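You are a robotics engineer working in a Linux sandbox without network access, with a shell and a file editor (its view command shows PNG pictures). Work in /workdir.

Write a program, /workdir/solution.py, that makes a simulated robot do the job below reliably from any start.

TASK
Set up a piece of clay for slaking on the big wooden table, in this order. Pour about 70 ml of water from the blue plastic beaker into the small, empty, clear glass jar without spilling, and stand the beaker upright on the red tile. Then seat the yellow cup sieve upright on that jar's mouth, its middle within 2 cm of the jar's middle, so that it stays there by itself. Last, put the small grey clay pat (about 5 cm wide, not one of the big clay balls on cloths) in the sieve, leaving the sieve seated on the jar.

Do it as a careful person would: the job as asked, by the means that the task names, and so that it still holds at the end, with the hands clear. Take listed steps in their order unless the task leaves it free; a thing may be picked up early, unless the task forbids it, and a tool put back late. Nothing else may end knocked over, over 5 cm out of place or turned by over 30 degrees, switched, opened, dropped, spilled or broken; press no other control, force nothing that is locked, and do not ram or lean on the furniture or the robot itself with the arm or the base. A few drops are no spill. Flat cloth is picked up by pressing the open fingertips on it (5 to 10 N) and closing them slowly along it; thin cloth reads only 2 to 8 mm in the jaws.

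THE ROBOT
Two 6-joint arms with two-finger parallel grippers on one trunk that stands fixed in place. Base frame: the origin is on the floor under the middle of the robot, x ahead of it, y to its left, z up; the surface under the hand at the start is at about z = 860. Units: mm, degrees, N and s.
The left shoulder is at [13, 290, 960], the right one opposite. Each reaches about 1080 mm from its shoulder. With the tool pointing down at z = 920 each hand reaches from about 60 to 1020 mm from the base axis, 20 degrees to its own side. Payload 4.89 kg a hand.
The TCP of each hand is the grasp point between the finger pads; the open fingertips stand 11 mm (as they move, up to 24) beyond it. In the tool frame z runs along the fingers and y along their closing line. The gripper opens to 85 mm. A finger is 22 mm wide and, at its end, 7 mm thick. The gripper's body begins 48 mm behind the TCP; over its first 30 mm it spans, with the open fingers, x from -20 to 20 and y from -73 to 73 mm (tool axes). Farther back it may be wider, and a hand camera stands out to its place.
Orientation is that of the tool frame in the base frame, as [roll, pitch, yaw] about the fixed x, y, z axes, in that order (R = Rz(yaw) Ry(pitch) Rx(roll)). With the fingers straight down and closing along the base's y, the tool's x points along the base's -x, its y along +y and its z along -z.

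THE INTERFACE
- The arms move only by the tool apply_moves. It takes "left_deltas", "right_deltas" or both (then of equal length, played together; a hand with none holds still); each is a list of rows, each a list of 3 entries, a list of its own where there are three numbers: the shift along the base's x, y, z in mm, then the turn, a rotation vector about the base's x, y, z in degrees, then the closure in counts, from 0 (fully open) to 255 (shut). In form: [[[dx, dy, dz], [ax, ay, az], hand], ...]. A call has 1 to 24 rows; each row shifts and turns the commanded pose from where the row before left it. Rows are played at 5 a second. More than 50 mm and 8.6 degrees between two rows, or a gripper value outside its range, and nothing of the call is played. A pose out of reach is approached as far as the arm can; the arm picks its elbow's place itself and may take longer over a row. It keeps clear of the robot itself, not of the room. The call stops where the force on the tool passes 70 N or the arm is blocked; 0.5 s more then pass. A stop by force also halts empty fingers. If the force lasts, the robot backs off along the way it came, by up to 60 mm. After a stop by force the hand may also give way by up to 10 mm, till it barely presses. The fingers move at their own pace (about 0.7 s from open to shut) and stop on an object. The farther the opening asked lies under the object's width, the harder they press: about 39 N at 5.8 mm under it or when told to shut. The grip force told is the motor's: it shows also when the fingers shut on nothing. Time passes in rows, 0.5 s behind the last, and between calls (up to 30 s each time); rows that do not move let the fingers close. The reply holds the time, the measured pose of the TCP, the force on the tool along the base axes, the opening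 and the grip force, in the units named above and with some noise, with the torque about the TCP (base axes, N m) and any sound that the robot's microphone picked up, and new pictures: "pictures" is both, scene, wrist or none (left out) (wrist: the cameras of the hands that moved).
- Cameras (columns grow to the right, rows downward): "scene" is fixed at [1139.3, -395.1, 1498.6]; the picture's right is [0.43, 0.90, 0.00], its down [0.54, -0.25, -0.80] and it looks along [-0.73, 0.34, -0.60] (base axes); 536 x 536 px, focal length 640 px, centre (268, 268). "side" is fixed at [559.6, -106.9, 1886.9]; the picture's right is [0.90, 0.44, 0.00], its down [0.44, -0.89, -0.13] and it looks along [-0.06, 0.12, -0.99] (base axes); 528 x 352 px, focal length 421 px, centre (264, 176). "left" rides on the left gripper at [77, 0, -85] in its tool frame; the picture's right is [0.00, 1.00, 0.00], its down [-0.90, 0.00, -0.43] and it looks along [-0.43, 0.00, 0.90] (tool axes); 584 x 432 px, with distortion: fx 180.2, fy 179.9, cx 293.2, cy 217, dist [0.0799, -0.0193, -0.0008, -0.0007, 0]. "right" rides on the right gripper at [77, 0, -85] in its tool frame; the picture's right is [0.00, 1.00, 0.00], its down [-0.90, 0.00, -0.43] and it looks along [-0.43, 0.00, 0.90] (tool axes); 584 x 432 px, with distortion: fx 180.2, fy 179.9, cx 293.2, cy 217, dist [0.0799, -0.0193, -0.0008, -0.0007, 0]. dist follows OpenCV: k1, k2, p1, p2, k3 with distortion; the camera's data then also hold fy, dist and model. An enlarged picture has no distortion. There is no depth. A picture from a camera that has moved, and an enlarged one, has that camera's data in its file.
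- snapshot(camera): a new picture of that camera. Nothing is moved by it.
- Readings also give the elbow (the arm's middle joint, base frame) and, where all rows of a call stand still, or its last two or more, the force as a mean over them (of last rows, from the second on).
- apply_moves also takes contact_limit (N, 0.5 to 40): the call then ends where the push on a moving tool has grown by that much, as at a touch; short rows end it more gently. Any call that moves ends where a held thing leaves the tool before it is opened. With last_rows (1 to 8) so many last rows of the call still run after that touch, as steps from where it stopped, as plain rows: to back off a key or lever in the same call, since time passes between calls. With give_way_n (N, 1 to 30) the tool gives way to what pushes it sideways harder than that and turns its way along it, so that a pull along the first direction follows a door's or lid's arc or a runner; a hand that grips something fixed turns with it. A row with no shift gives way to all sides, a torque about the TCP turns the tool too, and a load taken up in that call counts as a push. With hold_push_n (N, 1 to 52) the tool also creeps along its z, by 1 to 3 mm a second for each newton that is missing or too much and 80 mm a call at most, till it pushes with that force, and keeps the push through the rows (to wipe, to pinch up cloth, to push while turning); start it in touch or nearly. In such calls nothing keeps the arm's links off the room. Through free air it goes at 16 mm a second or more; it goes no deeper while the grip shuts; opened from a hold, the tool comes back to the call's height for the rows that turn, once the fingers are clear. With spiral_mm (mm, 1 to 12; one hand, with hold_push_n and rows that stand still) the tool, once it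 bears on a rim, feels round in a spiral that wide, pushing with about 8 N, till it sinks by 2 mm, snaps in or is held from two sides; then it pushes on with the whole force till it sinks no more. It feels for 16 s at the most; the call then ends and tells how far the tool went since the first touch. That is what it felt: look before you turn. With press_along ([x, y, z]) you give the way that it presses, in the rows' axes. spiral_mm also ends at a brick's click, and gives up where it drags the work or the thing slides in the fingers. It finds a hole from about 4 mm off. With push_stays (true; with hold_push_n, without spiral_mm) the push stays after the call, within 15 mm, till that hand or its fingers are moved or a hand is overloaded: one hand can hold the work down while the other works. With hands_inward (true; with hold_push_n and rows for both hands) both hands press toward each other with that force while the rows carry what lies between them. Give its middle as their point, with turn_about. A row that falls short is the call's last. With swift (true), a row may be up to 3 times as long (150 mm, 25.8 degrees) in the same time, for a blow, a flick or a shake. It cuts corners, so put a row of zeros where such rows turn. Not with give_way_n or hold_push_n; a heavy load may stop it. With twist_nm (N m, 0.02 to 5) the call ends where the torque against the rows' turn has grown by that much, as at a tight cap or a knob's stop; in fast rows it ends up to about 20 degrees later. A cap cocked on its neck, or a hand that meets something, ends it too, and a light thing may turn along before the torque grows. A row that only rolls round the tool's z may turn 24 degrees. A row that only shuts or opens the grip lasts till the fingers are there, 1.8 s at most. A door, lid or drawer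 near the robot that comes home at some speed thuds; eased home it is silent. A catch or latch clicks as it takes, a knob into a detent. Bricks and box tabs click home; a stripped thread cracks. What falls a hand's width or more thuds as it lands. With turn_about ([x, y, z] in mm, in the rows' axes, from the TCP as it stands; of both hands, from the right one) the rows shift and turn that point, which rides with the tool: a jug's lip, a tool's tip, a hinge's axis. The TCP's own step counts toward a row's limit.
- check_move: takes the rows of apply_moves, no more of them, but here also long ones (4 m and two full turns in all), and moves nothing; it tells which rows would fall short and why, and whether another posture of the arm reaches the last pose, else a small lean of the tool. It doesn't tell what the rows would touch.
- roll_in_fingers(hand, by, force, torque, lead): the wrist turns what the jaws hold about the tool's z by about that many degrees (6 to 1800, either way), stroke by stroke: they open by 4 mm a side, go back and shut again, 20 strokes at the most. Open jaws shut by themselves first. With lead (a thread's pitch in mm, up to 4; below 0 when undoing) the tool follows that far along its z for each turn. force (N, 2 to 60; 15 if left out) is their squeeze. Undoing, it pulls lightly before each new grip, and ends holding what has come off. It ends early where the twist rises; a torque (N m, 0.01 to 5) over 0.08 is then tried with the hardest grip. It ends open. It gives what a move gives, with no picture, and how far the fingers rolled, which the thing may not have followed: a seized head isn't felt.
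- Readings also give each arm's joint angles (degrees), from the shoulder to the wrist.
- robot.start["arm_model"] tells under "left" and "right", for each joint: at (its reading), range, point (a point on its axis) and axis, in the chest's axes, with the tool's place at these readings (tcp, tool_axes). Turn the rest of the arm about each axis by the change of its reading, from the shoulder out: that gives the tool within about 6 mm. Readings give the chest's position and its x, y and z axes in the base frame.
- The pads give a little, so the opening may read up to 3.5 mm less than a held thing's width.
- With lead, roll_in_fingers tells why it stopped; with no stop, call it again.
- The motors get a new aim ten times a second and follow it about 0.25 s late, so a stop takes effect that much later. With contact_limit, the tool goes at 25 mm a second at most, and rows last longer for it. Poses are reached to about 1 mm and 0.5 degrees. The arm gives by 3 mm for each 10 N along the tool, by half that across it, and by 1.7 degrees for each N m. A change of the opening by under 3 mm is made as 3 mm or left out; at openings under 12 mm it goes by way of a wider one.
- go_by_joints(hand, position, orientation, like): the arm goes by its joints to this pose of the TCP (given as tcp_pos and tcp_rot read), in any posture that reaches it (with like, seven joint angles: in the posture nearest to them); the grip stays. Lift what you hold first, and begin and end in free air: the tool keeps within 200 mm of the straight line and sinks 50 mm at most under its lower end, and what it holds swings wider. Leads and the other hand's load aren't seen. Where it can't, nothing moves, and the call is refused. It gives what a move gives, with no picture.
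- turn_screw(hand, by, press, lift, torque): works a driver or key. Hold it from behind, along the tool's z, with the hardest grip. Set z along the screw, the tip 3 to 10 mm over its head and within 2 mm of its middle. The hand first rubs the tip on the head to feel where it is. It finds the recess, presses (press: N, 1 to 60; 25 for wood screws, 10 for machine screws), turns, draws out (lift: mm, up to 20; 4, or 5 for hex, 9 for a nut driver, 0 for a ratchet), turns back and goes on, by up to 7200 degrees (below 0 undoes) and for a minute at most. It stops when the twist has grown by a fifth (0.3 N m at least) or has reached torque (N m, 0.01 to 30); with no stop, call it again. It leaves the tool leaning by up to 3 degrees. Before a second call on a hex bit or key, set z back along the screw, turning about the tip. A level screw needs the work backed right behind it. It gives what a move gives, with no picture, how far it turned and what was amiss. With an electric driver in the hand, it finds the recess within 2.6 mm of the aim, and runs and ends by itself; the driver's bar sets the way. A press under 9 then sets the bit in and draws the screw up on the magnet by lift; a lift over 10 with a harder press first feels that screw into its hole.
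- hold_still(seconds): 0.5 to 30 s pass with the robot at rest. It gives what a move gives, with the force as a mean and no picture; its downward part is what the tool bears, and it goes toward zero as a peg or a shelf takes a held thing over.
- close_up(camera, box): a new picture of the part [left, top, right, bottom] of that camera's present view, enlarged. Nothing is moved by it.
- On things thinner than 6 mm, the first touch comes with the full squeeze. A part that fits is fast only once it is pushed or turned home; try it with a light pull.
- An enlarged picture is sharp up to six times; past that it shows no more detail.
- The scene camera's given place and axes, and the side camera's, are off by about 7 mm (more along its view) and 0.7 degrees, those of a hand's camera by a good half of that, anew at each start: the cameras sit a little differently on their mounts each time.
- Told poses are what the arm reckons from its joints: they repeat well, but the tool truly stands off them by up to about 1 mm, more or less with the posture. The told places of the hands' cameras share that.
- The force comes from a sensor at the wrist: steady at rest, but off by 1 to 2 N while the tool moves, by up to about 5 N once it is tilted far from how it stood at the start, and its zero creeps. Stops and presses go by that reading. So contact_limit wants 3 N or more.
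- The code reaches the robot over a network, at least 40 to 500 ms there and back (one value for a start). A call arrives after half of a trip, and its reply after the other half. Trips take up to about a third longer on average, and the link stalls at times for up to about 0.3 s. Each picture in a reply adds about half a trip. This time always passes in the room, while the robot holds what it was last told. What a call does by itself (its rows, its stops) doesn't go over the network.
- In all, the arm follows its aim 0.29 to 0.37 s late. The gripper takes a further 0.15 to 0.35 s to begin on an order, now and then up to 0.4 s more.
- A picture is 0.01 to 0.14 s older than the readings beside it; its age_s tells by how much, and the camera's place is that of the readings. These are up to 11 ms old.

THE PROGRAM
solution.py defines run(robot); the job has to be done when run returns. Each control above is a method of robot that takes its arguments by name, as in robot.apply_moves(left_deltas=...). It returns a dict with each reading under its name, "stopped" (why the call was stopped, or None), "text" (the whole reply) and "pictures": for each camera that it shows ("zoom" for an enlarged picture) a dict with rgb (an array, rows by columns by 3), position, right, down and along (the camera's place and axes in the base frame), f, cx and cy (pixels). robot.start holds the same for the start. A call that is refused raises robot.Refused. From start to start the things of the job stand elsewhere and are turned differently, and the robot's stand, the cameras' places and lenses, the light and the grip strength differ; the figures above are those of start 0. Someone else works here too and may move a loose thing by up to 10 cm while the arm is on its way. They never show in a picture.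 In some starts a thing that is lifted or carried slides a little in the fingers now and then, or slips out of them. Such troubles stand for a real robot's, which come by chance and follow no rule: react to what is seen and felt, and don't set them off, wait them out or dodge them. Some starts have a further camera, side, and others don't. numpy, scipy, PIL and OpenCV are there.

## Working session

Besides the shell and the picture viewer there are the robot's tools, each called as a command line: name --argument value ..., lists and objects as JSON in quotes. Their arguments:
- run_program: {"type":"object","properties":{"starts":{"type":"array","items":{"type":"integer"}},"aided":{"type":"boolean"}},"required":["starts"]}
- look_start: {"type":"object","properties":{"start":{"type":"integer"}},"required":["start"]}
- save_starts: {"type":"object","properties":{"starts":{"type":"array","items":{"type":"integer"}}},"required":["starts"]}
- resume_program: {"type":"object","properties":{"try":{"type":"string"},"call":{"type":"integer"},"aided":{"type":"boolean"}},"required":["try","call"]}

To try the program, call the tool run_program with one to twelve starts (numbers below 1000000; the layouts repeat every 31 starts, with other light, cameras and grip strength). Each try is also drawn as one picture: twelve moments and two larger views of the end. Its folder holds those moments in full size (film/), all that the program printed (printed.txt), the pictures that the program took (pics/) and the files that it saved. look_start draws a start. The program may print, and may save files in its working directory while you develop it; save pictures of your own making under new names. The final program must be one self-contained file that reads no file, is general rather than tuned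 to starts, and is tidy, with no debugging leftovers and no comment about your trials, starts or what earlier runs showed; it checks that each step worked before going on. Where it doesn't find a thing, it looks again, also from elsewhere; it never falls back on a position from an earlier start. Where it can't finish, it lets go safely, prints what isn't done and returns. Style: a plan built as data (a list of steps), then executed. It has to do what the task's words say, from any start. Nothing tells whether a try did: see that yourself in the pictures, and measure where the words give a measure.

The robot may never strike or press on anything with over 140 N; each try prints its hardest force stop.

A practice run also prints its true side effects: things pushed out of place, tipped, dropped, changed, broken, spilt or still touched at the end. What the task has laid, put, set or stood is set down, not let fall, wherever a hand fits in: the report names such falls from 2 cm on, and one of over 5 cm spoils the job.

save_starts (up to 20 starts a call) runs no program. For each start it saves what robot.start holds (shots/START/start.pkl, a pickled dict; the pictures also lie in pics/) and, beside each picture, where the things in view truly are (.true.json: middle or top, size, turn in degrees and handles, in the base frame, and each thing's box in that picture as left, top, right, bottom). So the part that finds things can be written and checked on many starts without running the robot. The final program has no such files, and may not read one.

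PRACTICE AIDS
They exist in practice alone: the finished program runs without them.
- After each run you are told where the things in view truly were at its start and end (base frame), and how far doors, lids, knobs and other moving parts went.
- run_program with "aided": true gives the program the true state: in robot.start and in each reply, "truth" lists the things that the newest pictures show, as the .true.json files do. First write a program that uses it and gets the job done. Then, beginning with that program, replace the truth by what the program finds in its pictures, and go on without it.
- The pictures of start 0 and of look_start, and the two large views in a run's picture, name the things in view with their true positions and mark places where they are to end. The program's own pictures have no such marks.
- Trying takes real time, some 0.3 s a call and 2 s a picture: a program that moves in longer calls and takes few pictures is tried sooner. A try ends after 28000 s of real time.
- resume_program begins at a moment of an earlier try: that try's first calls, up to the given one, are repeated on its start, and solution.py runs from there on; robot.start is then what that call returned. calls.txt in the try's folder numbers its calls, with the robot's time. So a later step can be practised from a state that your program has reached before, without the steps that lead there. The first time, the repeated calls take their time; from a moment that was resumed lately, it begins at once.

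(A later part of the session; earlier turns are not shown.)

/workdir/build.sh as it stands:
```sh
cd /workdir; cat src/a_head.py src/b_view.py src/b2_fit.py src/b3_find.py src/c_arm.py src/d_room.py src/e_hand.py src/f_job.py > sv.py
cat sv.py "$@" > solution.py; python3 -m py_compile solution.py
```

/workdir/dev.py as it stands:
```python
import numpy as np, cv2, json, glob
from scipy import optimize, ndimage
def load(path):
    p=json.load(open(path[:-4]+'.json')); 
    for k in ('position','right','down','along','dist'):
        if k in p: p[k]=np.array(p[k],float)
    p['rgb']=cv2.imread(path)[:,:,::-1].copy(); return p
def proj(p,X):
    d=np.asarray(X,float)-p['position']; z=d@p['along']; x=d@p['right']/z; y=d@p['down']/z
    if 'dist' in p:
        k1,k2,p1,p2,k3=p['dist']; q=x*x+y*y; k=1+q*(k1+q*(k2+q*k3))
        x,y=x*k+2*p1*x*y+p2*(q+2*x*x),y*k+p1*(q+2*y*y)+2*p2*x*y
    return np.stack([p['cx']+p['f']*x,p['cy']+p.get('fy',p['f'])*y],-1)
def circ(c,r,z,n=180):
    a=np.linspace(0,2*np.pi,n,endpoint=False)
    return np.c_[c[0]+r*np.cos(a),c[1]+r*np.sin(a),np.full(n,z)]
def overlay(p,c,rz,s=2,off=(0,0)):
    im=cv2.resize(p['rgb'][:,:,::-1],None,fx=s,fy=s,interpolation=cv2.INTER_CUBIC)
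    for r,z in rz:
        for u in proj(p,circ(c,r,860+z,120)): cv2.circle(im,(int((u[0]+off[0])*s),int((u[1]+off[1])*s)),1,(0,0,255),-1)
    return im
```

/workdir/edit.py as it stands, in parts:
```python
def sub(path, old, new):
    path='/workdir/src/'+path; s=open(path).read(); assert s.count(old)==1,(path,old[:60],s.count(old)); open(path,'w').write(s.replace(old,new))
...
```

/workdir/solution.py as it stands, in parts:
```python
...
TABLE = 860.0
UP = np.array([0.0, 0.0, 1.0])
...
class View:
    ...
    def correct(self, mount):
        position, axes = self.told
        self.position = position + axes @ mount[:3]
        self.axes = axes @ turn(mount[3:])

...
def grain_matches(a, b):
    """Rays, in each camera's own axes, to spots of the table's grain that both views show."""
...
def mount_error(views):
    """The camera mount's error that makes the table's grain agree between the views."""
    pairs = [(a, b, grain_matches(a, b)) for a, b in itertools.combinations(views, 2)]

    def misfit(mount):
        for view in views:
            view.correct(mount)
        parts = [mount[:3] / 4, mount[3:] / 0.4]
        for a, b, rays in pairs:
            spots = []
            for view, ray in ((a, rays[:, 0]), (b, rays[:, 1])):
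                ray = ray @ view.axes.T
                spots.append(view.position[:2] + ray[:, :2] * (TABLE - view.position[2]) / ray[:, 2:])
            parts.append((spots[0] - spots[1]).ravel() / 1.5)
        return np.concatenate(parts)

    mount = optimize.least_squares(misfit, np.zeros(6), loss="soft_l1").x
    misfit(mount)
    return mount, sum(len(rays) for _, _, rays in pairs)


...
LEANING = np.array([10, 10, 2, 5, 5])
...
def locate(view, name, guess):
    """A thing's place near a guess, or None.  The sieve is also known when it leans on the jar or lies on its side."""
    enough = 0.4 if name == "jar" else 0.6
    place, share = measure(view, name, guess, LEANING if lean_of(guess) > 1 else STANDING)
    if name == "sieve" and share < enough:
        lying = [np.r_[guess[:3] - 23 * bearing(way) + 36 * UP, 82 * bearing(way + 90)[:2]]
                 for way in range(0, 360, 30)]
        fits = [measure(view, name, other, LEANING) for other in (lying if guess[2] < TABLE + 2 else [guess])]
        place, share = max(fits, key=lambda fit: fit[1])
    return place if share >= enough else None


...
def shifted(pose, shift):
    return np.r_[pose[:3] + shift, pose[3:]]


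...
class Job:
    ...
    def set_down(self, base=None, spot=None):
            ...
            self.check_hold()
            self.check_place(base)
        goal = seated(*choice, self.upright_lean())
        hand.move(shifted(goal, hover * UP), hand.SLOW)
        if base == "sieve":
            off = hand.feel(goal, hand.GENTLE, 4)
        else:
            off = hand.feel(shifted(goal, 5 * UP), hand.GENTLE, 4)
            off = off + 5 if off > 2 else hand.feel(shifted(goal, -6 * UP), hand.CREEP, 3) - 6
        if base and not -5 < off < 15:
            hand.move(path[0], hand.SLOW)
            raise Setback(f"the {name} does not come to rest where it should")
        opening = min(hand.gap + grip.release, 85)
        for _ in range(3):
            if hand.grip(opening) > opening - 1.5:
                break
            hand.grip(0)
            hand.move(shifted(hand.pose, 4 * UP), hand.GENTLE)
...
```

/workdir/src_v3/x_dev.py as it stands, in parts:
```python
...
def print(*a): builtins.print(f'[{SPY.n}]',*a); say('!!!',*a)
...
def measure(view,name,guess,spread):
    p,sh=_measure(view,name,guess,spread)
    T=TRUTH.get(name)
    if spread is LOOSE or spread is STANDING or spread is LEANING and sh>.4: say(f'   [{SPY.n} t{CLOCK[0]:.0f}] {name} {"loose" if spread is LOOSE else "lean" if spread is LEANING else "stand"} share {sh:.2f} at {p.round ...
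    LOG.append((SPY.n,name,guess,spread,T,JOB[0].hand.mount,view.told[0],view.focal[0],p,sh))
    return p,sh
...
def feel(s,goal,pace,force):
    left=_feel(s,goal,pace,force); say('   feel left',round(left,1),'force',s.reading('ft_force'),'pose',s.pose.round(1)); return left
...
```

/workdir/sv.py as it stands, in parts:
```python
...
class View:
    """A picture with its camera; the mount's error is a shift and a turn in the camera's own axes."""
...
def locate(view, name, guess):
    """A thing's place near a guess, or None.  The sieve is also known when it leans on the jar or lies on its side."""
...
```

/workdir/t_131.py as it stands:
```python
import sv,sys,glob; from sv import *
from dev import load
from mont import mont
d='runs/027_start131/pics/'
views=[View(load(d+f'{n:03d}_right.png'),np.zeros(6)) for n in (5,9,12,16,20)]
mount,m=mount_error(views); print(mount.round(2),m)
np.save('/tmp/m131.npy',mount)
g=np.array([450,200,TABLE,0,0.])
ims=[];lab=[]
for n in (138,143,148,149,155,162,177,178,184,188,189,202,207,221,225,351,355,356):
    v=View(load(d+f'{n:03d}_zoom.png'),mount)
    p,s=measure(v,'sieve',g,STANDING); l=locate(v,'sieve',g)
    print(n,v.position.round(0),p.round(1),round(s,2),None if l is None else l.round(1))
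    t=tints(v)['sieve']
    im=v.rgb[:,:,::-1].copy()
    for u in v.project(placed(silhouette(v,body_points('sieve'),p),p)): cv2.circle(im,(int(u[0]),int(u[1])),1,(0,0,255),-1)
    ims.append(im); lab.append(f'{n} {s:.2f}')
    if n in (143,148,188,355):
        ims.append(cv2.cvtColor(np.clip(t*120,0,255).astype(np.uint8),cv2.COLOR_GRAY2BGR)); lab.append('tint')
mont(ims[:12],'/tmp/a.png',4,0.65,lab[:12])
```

```bash
cd /workdir && cp solution.py solution_027.py && rm -rf src_v4 && cp -r src src_v4 && grep -n "def mount_error" -A 22 src/*.py | head -30 && cat edit.py && python3 - <<'EOF'
from edit import sub
import glob
def where(s): return [f for f in glob.glob('src/*.py') if s in open(f).read()][0]
old='''    """The camera mount's error that makes the table's grain agree between the views."""
    pairs = [(a, b, grain_matches(a, b)) for a, b in itertools.combinations(views, 2)]

    def misfit(mount):
        for view in views:
            view.correct(mount)
        parts = [mount[:3] / 4, mount[3:] / 0.4]
'''
new='''    """The camera mount's error that makes the table's grain agree between the views.

    Each view may also be off a little by itself, since the arm knows its pose only so well.
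    """
    pairs = [(a, b, grain_matches(a, b)) for a, b in itertools.combinations(views, 2)]
    spreads = np.repeat([[4.0, 0.4]] + [[0.3, 0.1]] * len(views), 3, axis=1)

    def misfit(errors):
        mount, *own = errors.reshape(spreads.shape) * spreads
        for view, error in zip(views, own):
            view.correct(mount + error)
        parts = [errors]
'''
sub(where(old),old,new)
old='''    mount = optimize.least_squares(misfit, np.zeros(6), loss="soft_l1").x
    misfit(mount)
    return mount, sum(len(rays) for _, _, rays in pairs)
'''
new='''    errors = optimize.least_squares(misfit, np.zeros(spreads.size), loss="soft_l1").x
    misfit(errors)
    return errors[:6] * spreads[0], sum(len(rays) for _, _, rays in pairs)
'''
sub(where(old),old,new)
old='''                 for way in range(0, 360, 30)]
        fits = [measure(view, name, other, LEANING) for other in (lying if guess[2] < TABLE + 2 else [guess])]
'''
new='''                 for way in range(0, 360, 30) if guess[2] < TABLE + 2]
        fits = [measure(view, name, other, LEANING) for other in (guess, *lying)]
'''
sub(where(old),old,new)
old='''hand.feel(shifted(goal, -6 * UP), hand.CREEP, 3) - 6
        if base and not -5 < off < 15:'''
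new='''hand.feel(shifted(goal, -8 * UP), hand.CREEP, 3) - 8
        if base and not -7 < off < 15:'''
sub(where(old),old,new)
EOF
sh build.sh && diff solution_027.py solution.py; cat src/x_dev.py
```

```text
src/b_view.py:84:def mount_error(views):
src/b_view.py-85-    """The camera mount's error that makes the table's grain agree between the views."""
src/b_view.py-86-    pairs = [(a, b, grain_matches(a, b)) for a, b in itertools.combinations(views, 2)]
src/b_view.py-87-
src/b_view.py-88-    def misfit(mount):
src/b_view.py-89-        for view in views:
src/b_view.py-90-            view.correct(mount)
src/b_view.py-91-        parts = [mount[:3] / 4, mount[3:] / 0.4]
src/b_view.py-92-        for a, b, rays in pairs:
src/b_view.py-93-            spots = []
src/b_view.py-94-            for view, ray in ((a, rays[:, 0]), (b, rays[:, 1])):
src/b_view.py-95-                ray = ray @ view.axes.T
src/b_view.py-96-                spots.append(view.position[:2] + ray[:, :2] * (TABLE - view.position[2]) / ray[:, 2:])
src/b_view.py-97-            parts.append((spots[0] - spots[1]).ravel() / 1.5)
src/b_view.py-98-        return np.concatenate(parts)
src/b_view.py-99-
src/b_view.py-100-    mount = optimize.least_squares(misfit, np.zeros(6), loss="soft_l1").x
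src/b_view.py-101-    misfit(mount)
src/b_view.py-102-    return mount, sum(len(rays) for _, _, rays in pairs)
--
src/x_dev.py:38:def mount_error(views):
src/x_dev.py-39-    m,n=_me(views); say('   mount',m.round(2),n); return m,n
src/x_dev.py-40-_feel=Hand.feel
src/x_dev.py-41-def feel(s,goal,pace,force):
src/x_dev.py-42-    left=_feel(s,goal,pace,force); say('   feel left',round(left,1),'force',s.reading('ft_force'),'pose',s.pose.round(1)); return left
src/x_dev.py-43-Hand.feel=feel
src/x_dev.py-44-_grip=Hand.grip
src/x_dev.py-45-def grip(s,gap):
src/x_dev.py-46-    g=_grip(s,gap); say('   grip',round(float(gap),1),'->',g,s.reading('grasp_force'),s.reading('ft_force')); return g
src/x_dev.py-47-Hand.grip=grip
def sub(path, old, new):
    path='/workdir/src/'+path; s=open(path).read(); assert s.count(old)==1,(path,old[:60],s.count(old)); open(path,'w').write(s.replace(old,new))
def between(path, a, b, new):
    path='/workdir/src/'+path; s=open(path).read(); assert s.count(a)==1,(a,s.count(a)); i=s.index(a); j=s.index(b,i+1) if b else len(s); open(path,'w').write(s[:i]+new+s[j:])


import pickle, time, builtins
NAMES={'beaker':'empty casting beaker','jar':'slip jar','tile':'glazed tile','sieve':'cup sieve','pat':'clay pat'}
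JOB=[]; TR=open('trace.txt','w',buffering=1)
def say(*a): builtins.print(*a,file=TR)
def print(*a): builtins.print(f'[{SPY.n}]',*a); say('!!!',*a)
def HELD(): return JOB[0].held if JOB else None
_init=Job.__init__
def init(s,r): JOB[:]=[s]; s.held=None; _init(s,r)
Job.__init__=init
TRUTH={}; LOG=[]; CLOCK=[0]; TAKEN=set()
def note_truth(reply):
    CLOCK[0]=reply.get('clock',CLOCK[0]); TAKEN.add(HELD())
    for t in reply.get('truth',[]) or []:
        for k,n in NAMES.items():
            if t['name']==n:
                new=np.r_[t['centre'][:2],t['foot_top_z'][0],t.get('tilt',0)]
                if k in TRUTH and k not in TAKEN and np.linalg.norm(new[:2]-TRUTH[k][:2])>8: print('MOVED',k,TRUTH[k],'->',new,'tcp',reply.get('right_tcp_pos'))
                TRUTH[k]=new
class Spy:
    def __init__(s,r): s._r=r; s.start=r.start; s.Refused=r.Refused; note_truth(r.start); s.n=0
    def __getattr__(s,k):
        f=getattr(s._r,k)
        def g(**kw):
            r=f(**kw); s.n+=1; note_truth(r)
            if r.get('stopped'): say(f'   [{s.n}] stopped:',r['stopped'][:90],r['right_tcp_pos'])
            return r
        return g
_measure=measure
def measure(view,name,guess,spread):
    p,sh=_measure(view,name,guess,spread)
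    T=TRUTH.get(name)
    if spread is LOOSE or spread is STANDING or spread is LEANING and sh>.4: say(f'   [{SPY.n} t{CLOCK[0]:.0f}] {name} {"loose" if spread is LOOSE else "lean" if spread is LEANING else "stand"} share {sh:.2f} at {p.round(1)} guess-off {(guess-p)[:3].round(0)}', '' if T is None else f'ERR {(p[:3]-T[:3]).round(1)} tilt {T[3]}')
    LOG.append((SPY.n,name,guess,spread,T,JOB[0].hand.mount,view.told[0],view.focal[0],p,sh))
    return p,sh
_me=mount_error
def mount_error(views):
    m,n=_me(views); say('   mount',m.round(2),n); return m,n
_feel=Hand.feel
def feel(s,goal,pace,force):
    left=_feel(s,goal,pace,force); say('   feel left',round(left,1),'force',s.reading('ft_force'),'pose',s.pose.round(1)); return left
Hand.feel=feel
_grip=Hand.grip
def grip(s,gap):
    g=_grip(s,gap); say('   grip',round(float(gap),1),'->',g,s.reading('grasp_force'),s.reading('ft_force')); return g
Hand.grip=grip
_follow=Hand.follow
def follow(s,path,pace):
    if len(s.load) and pace is Hand.CARRYING: say(f'   [{SPY.n}] carry {np.linalg.norm(np.diff(path[:,:3],axis=0),axis=1).sum():.0f} mm, median foot {np.median(path[:,2])-s.carry_height(path[0])+CARRY:.0f} max {path[:,2].max()-s.carry_height(path[0])+CARRY:.0f}, turn {path[-1,3]-path[0,3]:.0f}, gap {s.clearance(path):.0f}')
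    _follow(s,path,pace)
Hand.follow=follow
_shown=Hand.shown
def shown(s,poses,points):
    r=_shown(s,poses,points)
    if len(poses)==1: say('   shown',r.round(2))
    return r
Hand.shown=shown
def scene_zoom(X,rad,cam='scene'):
    v=View(SPY.start['pictures'][cam],np.zeros(6)); u=v.project(np.array([X],float))[0]; r=v.focal[0]*rad/np.linalg.norm(X-v.position)
    H,W=v.rgb.shape[:2]
    try: SPY.close_up(camera=cam,box=[int(max(0,u[0]-r)),int(max(0,u[1]-r)),int(min(W,u[0]+r)),int(min(H,u[1]+r))])
    except Exception as e: say(e)

_gauge=gauge
def gauge(view,guess):
    p,sh,w=_gauge(view,guess); T=TRUTH.get('beaker')
    say(f'   [{SPY.n} t{CLOCK[0]:.0f}] GAUGE {p.round(1)} share {sh:.2f} water {w if w is None else round(w,1)} moved-in-hand {(p-guess).round(1)} truth {T}'); return p,sh,w
_ps=holds_pat
def holds_pat(v,s):
    r=_ps(v,s); say('   pat share',r); return r
def traced(cls,k):
    f=getattr(cls,k)
    def g(s,*a,**kw):
        say(f' > {k}',[x if isinstance(x,str) else np.round(x,1) for x in a if isinstance(x,(str,float)) ],f'[{SPY.n} t{CLOCK[0]:.0f} real {time.time()-T0:.0f}]')
        r=f(s,*a,**kw)
        if isinstance(r,(bool,np.bool_)): say(f' < {k}',r)
        return r
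    setattr(cls,k,g)
for k in ('sweep','take','set_down','rests_on','check_place','tip_out','recover','find','search'): traced(Job,k)
_choose=Hand.choose
def choose(s,options,near=()):
    p,l=_choose(s,options,near); say('   choose',s.name,l,'gap',round(s.clearance(p,near)),p[0].round(0)); return p,l
Hand.choose=choose
_run=run
def run(robot):
    global SPY,T0
    np.set_printoptions(suppress=True,linewidth=200,legacy='1.25')
    SPY=Spy(robot); T0=time.time()
    try: _run(SPY)
    finally:
        pickle.dump(LOG,open('log.pkl','wb')); print('real',round(time.time()-T0),'cpu',round(time.process_time()))Traceback (most recent call last):
  File "<stdin>", line 25, in <module>
  File "/workdir/edit.py", line 2, in sub
    path='/workdir/src/'+path; s=open(path).read(); assert s.count(old)==1,(path,old[:60],s.count(old)); open(path,'w').write(s.replace(old,new))
                                 ~~~~^^^^^^
FileNotFoundError: [Errno 2] No such file or directory: '/workdir/src/src/b_view.py'
```

```bash
cd /workdir && python3 - <<'EOF'
from edit import sub
import glob,os
def where(s): return [os.path.basename(f) for f in glob.glob('src/*.py') if s in open(f).read()][0]
old='''    """The camera mount's error that makes the table's grain agree between the views."""
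    pairs = [(a, b, grain_matches(a, b)) for a, b in itertools.combinations(views, 2)]

    def misfit(mount):
        for view in views:
            view.correct(mount)
        parts = [mount[:3] / 4, mount[3:] / 0.4]
'''
new='''    """The camera mount's error that makes the table's grain agree between the views.

    Each view may also be off a little by itself, since the arm knows its pose only so well.
    """
    pairs = [(a, b, grain_matches(a, b)) for a, b in itertools.combinations(views, 2)]
    spreads = np.repeat([[4.0, 0.4]] + [[0.3, 0.1]] * len(views), 3, axis=1)

    def misfit(errors):
        mount, *own = errors.reshape(spreads.shape) * spreads
        for view, error in zip(views, own):
            view.correct(mount + error)
        parts = [errors]
'''
sub(where(old),old,new)
old='''    mount = optimize.least_squares(misfit, np.zeros(6), loss="soft_l1").x
    misfit(mount)
    return mount, sum(len(rays) for _, _, rays in pairs)
'''
new='''    errors = optimize.least_squares(misfit, np.zeros(spreads.size), loss="soft_l1").x
    misfit(errors)
    return errors[:6] * spreads[0], sum(len(rays) for _, _, rays in pairs)
'''
sub(where(old),old,new)
old='''                 for way in range(0, 360, 30)]
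        fits = [measure(view, name, other, LEANING) for other in (lying if guess[2] < TABLE + 2 else [guess])]
'''
new='''                 for way in range(0, 360, 30) if guess[2] < TABLE + 2]
        fits = [measure(view, name, other, LEANING) for other in (guess, *lying)]
'''
sub(where(old),old,new)
old='''hand.feel(shifted(goal, -6 * UP), hand.CREEP, 3) - 6
        if base and not -5 < off < 15:'''
new='''hand.feel(shifted(goal, -8 * UP), hand.CREEP, 3) - 8
        if base and not -7 < off < 15:'''
sub(where(old),old,new)
EOF
sh build.sh && diff solution_027.py solution.py; cp /tmp/cal.pkl /tmp/cal_old.pkl; time python3 t_cal.py 'runs/018*' 'runs/026*' 'runs/027*' 'runs/025*'; python3 t_131.py
```

```text
148c148,151
<     """The camera mount's error that makes the table's grain agree between the views."""
---
>     """The camera mount's error that makes the table's grain agree between the views.
> 
>     Each view may also be off a little by itself, since the arm knows its pose only so well.
>     """
149a153
>     spreads = np.repeat([[4.0, 0.4]] + [[0.3, 0.1]] * len(views), 3, axis=1)
151,154c155,159
<     def misfit(mount):
<         for view in views:
<             view.correct(mount)
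<         parts = [mount[:3] / 4, mount[3:] / 0.4]
---
>     def misfit(errors):
>         mount, *own = errors.reshape(spreads.shape) * spreads
>         for view, error in zip(views, own):
>             view.correct(mount + error)
>         parts = [errors]
163,165c168,170
<     mount = optimize.least_squares(misfit, np.zeros(6), loss="soft_l1").x
<     misfit(mount)
<     return mount, sum(len(rays) for _, _, rays in pairs)
---
>     errors = optimize.least_squares(misfit, np.zeros(spreads.size), loss="soft_l1").x
>     misfit(errors)
>     return errors[:6] * spreads[0], sum(len(rays) for _, _, rays in pairs)
348,349c353,354
<                  for way in range(0, 360, 30)]
<         fits = [measure(view, name, other, LEANING) for other in (lying if guess[2] < TABLE + 2 else [guess])]
---
>                  for way in range(0, 360, 30) if guess[2] < TABLE + 2]
>         fits = [measure(view, name, other, LEANING) for other in (guess, *lying)]
1043,1044c1048,1049
<             off = off + 5 if off > 2 else hand.feel(shifted(goal, -6 * UP), hand.CREEP, 3) - 6
<         if base and not -5 < off < 15:
---
>             off = off + 5 if off > 2 else hand.feel(shifted(goal, -8 * UP), hand.CREEP, 3) - 8
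>         if base and not -7 < off < 15:
018_start100 [-4.28 -2.34 -8.81 -0.03  0.14  0.26] 1007 [ 1.  -1.5 -0. ] 0.96 0.96 | [ 1.1 -1.3 -0.3] 0.95 0.94
018_start101 [-4.43  1.08  1.39 -0.25 -0.17  0.08] 1341 [ 0.2 -0.1 -0.7] 0.96 0.96 | [-0.1 -0.2 -1.2] 0.91 0.91
018_start102 [ 0.84  4.45 -5.55  0.44  0.29  0.28] 984 [-0.4 -1.5 -1.7] 0.93 0.78
018_start103 [-3.21  0.99  0.73  0.06  0.18  0.43] 1106 [ 0.2 -0.8  0.6] 0.85 0.86
018_start104 [-1.09  4.67 -1.92  0.51 -0.15  0.53] 1209 [-0.8 -0.1 -1.5] 0.96 0.96 | [-0.5 -0.1 -1.9] 0.88 0.85
018_start105 [ 0.8   1.9   2.05 -0.18  0.32  0.32] 1346 [ 0.5 -0.2 -1. ] 0.95 0.96 | [ 0.3 -0.3 -1.5] 0.85 0.84
018_start106 [-1.65  1.28 -2.61 -0.11 -0.01 -0.3 ] 1438 [-1.1 -0.3 -0.9] 0.91 0.92 | [-1.2 -0.4 -1.3] 0.91 0.90
018_start107 [-1.8  -2.92  5.49 -0.3   0.22 -0.17] 1535 [-0.  -0.2 -0.1] 0.99 0.99 | [ 0.1 -0.3 -1. ] 0.88 0.83
018_start108 [ 0.58 -3.   -4.19  0.02 -0.03  0.22] 967 [-0.2 -0.7 -0.7] 0.93 0.91 | [-0.1 -0.2 -1.2] 0.89 0.90
018_start109 [ 1.22  1.29 -1.95 -0.12 -0.05  0.26] 1463 [-0.9  0.6 -0.5] 0.96 0.96
018_start110 [-0.52 -1.76  2.52 -0.28 -0.01 -0.02] 1110 [ 0.1 -0.3 -1.6] 1.00 0.98 | [ 0.4 -0.3 -1.4] 0.88 0.91
018_start111 [ 0.92 -1.34 -0.39  0.65  0.03  0.49] 948 [ 0.4 -0.3 -0.4] 0.87 0.83
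026_start112 [-2.64 -0.84 -1.47 -0.11 -0.5   0.05] 1135 [-0.7  0.5 -2.5] 0.83 0.73
026_start113 [-1.34 -0.65  1.07  0.09  0.28  0.38] 1223 [-0.9 -0.  -1.8] 0.96 0.93 | [-0.7  0.2 -1.7] 0.88 0.84
026_start114 [-2.77 -1.3  -4.47  0.12  0.28  0.18] 1189 [ 1.1 -1.7  0.6] 0.85 0.89
026_start115 [-1.05  2.24 -6.24  0.26  0.07 -0.06] 1102 [-0.6 -0.8 -1.1] 0.96 0.96 | [-0.4 -0.8 -1.1] 0.93 0.90
026_start116 [-1.08 -1.12  1.44  0.3   0.1  -0.13] 1333 [-0.1  0.1 -0.6] 0.96 0.96 | [-0.  -0.1 -1.1] 0.91 0.91
026_start117 [ 0.38  4.2  -1.58  0.24 -0.15 -0.46] 949 [-0.5  0.2 -1.4] 0.95 0.95 | [-0.4  0.1 -1.8] 0.90 0.82
026_start118 [-0.47 -0.76  2.46 -0.03 -0.06  0.06] 1213 [-0.1 -0.1 -1. ] 0.99 0.97 | [-0.2 -0.3 -1.3] 0.91 0.91
026_start119 [-1.72  4.98  5.04  0.12 -0.07 -0.27] 1164 [-0.  -0.6 -1. ] 0.92 0.92 | [-0.3 -0.3 -1.6] 0.93 0.90
026_start120 [ 0.23 -2.19 -3.48  0.31 -0.05 -0.28] 868 [-0.5 -0.3 -1.3] 0.97 0.98 | [-0.3 -0.1 -1.3] 0.86 0.86
026_start121 [-3.25  0.89 -0.98  0.19  0.3   0.02] 827 [ 0.3  0.4 -1.2] 0.95 0.97
026_start122 [-1.37 -1.96 -2.4  -0.07  0.36 -0.48] 1529 [-1.  -0.5 -1.5] 1.00 1.00 | [-0.6 -0.3 -1.7] 0.88 0.81
026_start123 [-2.03 -1.14  2.26 -0.56 -0.11 -0.35] 967 
027_start124 [-3.28  3.23 -3.61  0.03  0.3  -0.3 ] 1111 
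027_start125 [ 3.06  4.94  6.82 -0.18  0.08  0.09] 1073 [-0.5  0.6 -1.5] 0.95 0.95 | [-0.5  0.7 -1.8] 0.94 0.82
027_start126 [ 2.91  2.17  1.71 -0.22 -0.36 -0.08] 1083 [-0.7 -0.8 -1.8] 0.86 0.82
027_start127 [ 3.46  3.65 10.25  0.04 -0.29  0.19] 1064 [ 0.2  0.  -1.2] 0.95 0.95 | [ 0.2 -0.3 -1.4] 0.86 0.88
027_start128 [-0.33  0.03  3.76 -0.06  0.03  0.4 ] 1066 
027_start129 [ 2.31 -1.12 -1.31 -0.2  -0.05  0.18] 1138 [-0.1  1.  -1. ] 1.00 0.98 | [-0.   0.7 -1.3] 0.91 0.92
027_start130 [-1.6  -1.02 -0.72  0.29 -0.03 -0.35] 1095 [ 0.4 -0.2 -0.8] 0.83 0.84 | [ 0.2 -0.1 -1. ] 0.85 0.83
027_start131 [ 2.04  4.07 -1.52  0.07  0.15 -0.01] 1050 [-0.2 -1.8 -2.4] 0.96 0.91 | [ 0.4 -1.5 -2.2] 0.93 0.79
027_start132 [-1.3   0.45 -0.15  0.1  -0.22  0.21] 1342 [-0.4  1.1 -0.4] 0.95 0.96 | [-0.5  1.2 -0.8] 0.92 0.93
027_start135 [ 0.6   0.26  3.62  0.55 -0.21 -0.28] 1241 [ 0.8 -0.3 -0.4] 0.96 0.96 | [ 0.4 -0.5 -1.2] 0.86 0.84
027_start137 [ 1.62  2.77 -0.86  0.11 -0.4   0.03] 1506 [ 0.7 -0.3 -0.9] 0.86 0.87
027_start139 [ 1.44  0.68 -6.5   0.52 -0.03  0.35] 980 [ 1.7 -2.2  0.5] 0.84 0.84
025_start100 [-4.24 -2.33 -8.89 -0.01  0.14  0.3 ] 1023 [ 1.  -1.4 -0.1] 0.96 0.96 | [ 1.1 -1.4 -0.5] 0.93 0.93
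025_start101 [-4.55  0.92  1.36 -0.26 -0.15  0.04] 1322 [-0.  -0.2 -0.8] 0.96 0.96 | [-0.3 -0.3 -1.2] 0.91 0.92
025_start103 [-3.51  0.97  0.68  0.05  0.19  0.4 ] 1109 [-0.7 -0.5 -0.4] 0.96 0.96 | [-0.5 -0.8 -1.1] 0.91 0.89
025_start2 [-1.82 -0.84  4.69  0.34 -0.34  0.24] 1035 
025_start20 [ 1.83  2.1   7.03 -0.09  0.33 -0.13] 1322 [ 0.1 -0.4 -1.1] 0.91 0.92 | [ 0.  -0.1 -1.6] 0.88 0.88
025_start26 [ 2.03 -3.58 -2.58  0.47  0.46 -0.47] 672 [ 0.6 -0.8 -0.3] 0.97 0.97 | [ 0.5 -0.4 -1.1] 0.92 0.91
025_start46 [-0.15  0.26 -1.52 -0.23  0.15  0.04] 883 [ 0.3 -0.2 -0.6] 0.95 0.95 | [ 0.6 -0.4 -1. ] 0.91 0.88
025_start51 [ 3.62  1.7   2.89  0.35  0.31 -0.32] 1181 [-0.6 -1.  -1. ] 0.84 0.87
025_start52 [-3.93 -0.82  3.79  0.06 -0.22  0.18] 1193 
025_start53 [-5.23  1.5  -3.89  0.27 -0.33  0.06] 846 [-0.9 -0.5 -0.5] 0.81 0.81
025_start54 [ 0.53 -2.41 -5.74 -0.19  0.09 -0.13] 1340 [-0.6 -0.3 -0.7] 0.94 0.95 | [-0.5 -0.5 -1.3] 0.91 0.93
025_start55 [ 0.08 -3.64  5.41  0.19  0.18  0.26] 931 [-1.  -1.2 -1. ] 1.00 1.00 | [-1.2 -0.9 -1.3] 0.89 0.82
[ 2.04  4.07 -1.52  0.07  0.15 -0.01] 1050
138 [ 247.   28. 1276.] [450. 200. 860.   0.   0.] 0.0 None
143 [ 338.  190. 1084.] [448.8 197.6 860.   -0.    0. ] 0.91 [448.8 197.6 860.   -0.    0. ]
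148 [ 346.  199. 1031.] [449.4 198.1 860.   -0.    0. ] 0.79 [449.4 198.1 860.   -0.    0. ]
149 [ 346.  199. 1031.] [449.4 198.3 860.   -0.    0. ] 0.78 [449.4 198.3 860.   -0.    0. ]
155 [ 457.  228. 1240.] [450.3 197.6 860.    0.    0. ] 0.97 [450.3 197.6 860.    0.    0. ]
162 [ 446.  191. 1241.] [449.8 198.  860.   -0.    0. ] 0.88 [449.8 198.  860.   -0.    0. ]
177 [ 472.  162. 1214.] [450.  198.3 860.   -0.   -0. ] 1.0 [450.  198.3 860.   -0.   -0. ]
178 [ 472.  162. 1214.] [450.  198.2 860.   -0.   -0. ] 1.0 [450.  198.2 860.   -0.   -0. ]
184 [ 347.  149. 1083.] [449.1 198.2 860.   -0.    0. ] 0.9 [449.1 198.2 860.   -0.    0. ]
188 [ 358.  146. 1030.] [449.  198.6 860.   -0.    0. ] 0.68 [449.  198.6 860.   -0.    0. ]
189 [ 358.  146. 1030.] [449.  198.6 860.   -0.    0. ] 0.69 [449.  198.6 860.   -0.    0. ]
202 [ 345.  149. 1084.] [448.9 198.3 860.   -0.    0. ] 0.9 [448.9 198.3 860.   -0.    0. ]
207 [ 358.  146. 1030.] [449.1 198.6 860.   -0.    0. ] 0.74 [449.1 198.6 860.   -0.    0. ]
221 [ 346.  149. 1084.] [449.1 198.4 860.   -0.    0. ] 0.88 [449.1 198.4 860.   -0.    0. ]
225 [ 357.  146. 1029.] [449.3 198.6 860.   -0.    0. ] 0.65 [449.3 198.6 860.   -0.    0. ]
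351 [ 346.  149. 1083.] [449.1 198.2 860.   -0.    0. ] 0.91 [449.1 198.2 860.   -0.    0. ]
355 [ 357.  146. 1029.] [449.  198.5 860.   -0.    0. ] 0.65 [449.  198.5 860.   -0.    0. ]
356 [ 357.  146. 1029.] [449.  198.4 860.   -0.    0. ] 0.67 [449.  198.4 860.   -0.    0. ]
real	1m5.481s
user	1m56.633s
sys	0m12.062s
```

```bash
cd /workdir && python3 - <<'EOF'
import sv; from sv import *
from dev import load
np.set_printoptions(suppress=True)
d='runs/027_start131/pics/'; g=np.array([450,200,TABLE,0,0.])
for mount in (np.array([2.3,2.35,-0.43,-0.05,0.1,-0.09]),np.array([2.3,1.3,1.8,-0.05,0.1,-0.09])):
  for n in (143,148,149,188,207,225,355):
    v=View(load(d+f'{n:03d}_zoom.png'),mount); l=locate(v,'sieve',g); print(n,None if l is None else l.round(1))
EOF
grep -n -i -E "truth|open\(|pickle|start[0-9]" solution.py; awk 'length>120' solution.py; md5sum solution.py
```

```text
143 [448.1 198.2 860.   -0.    0. ]
148 [449.9 199.1 856.5  -0.5   0.2]
149 [449.9 199.2 856.4  -0.5   0.2]
188 [449.5 197.3 856.6  -0.7   0.4]
207 [449.6 197.3 856.8  -0.8   0.4]
225 [449.9 197.5 856.4  -0.6   0.3]
355 [449.6 197.3 856.5  -0.6   0.4]
143 [449.7 199.1 854.   -0.3   0.4]
148 [450.3 199.5 854.1  -0.5   0.3]
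149 [450.3 199.6 854.1  -0.5   0.3]
188 [450.  197.2 854.3  -0.7   0.5]
207 [450.1 197.1 854.5  -0.8   0.5]
225 [450.4 197.3 854.2  -0.7   0.4]
355 [450.1 197.1 854.2  -0.7   0.5]
5a18de23f1f13589feb0153f24a519d1  solution.py
```

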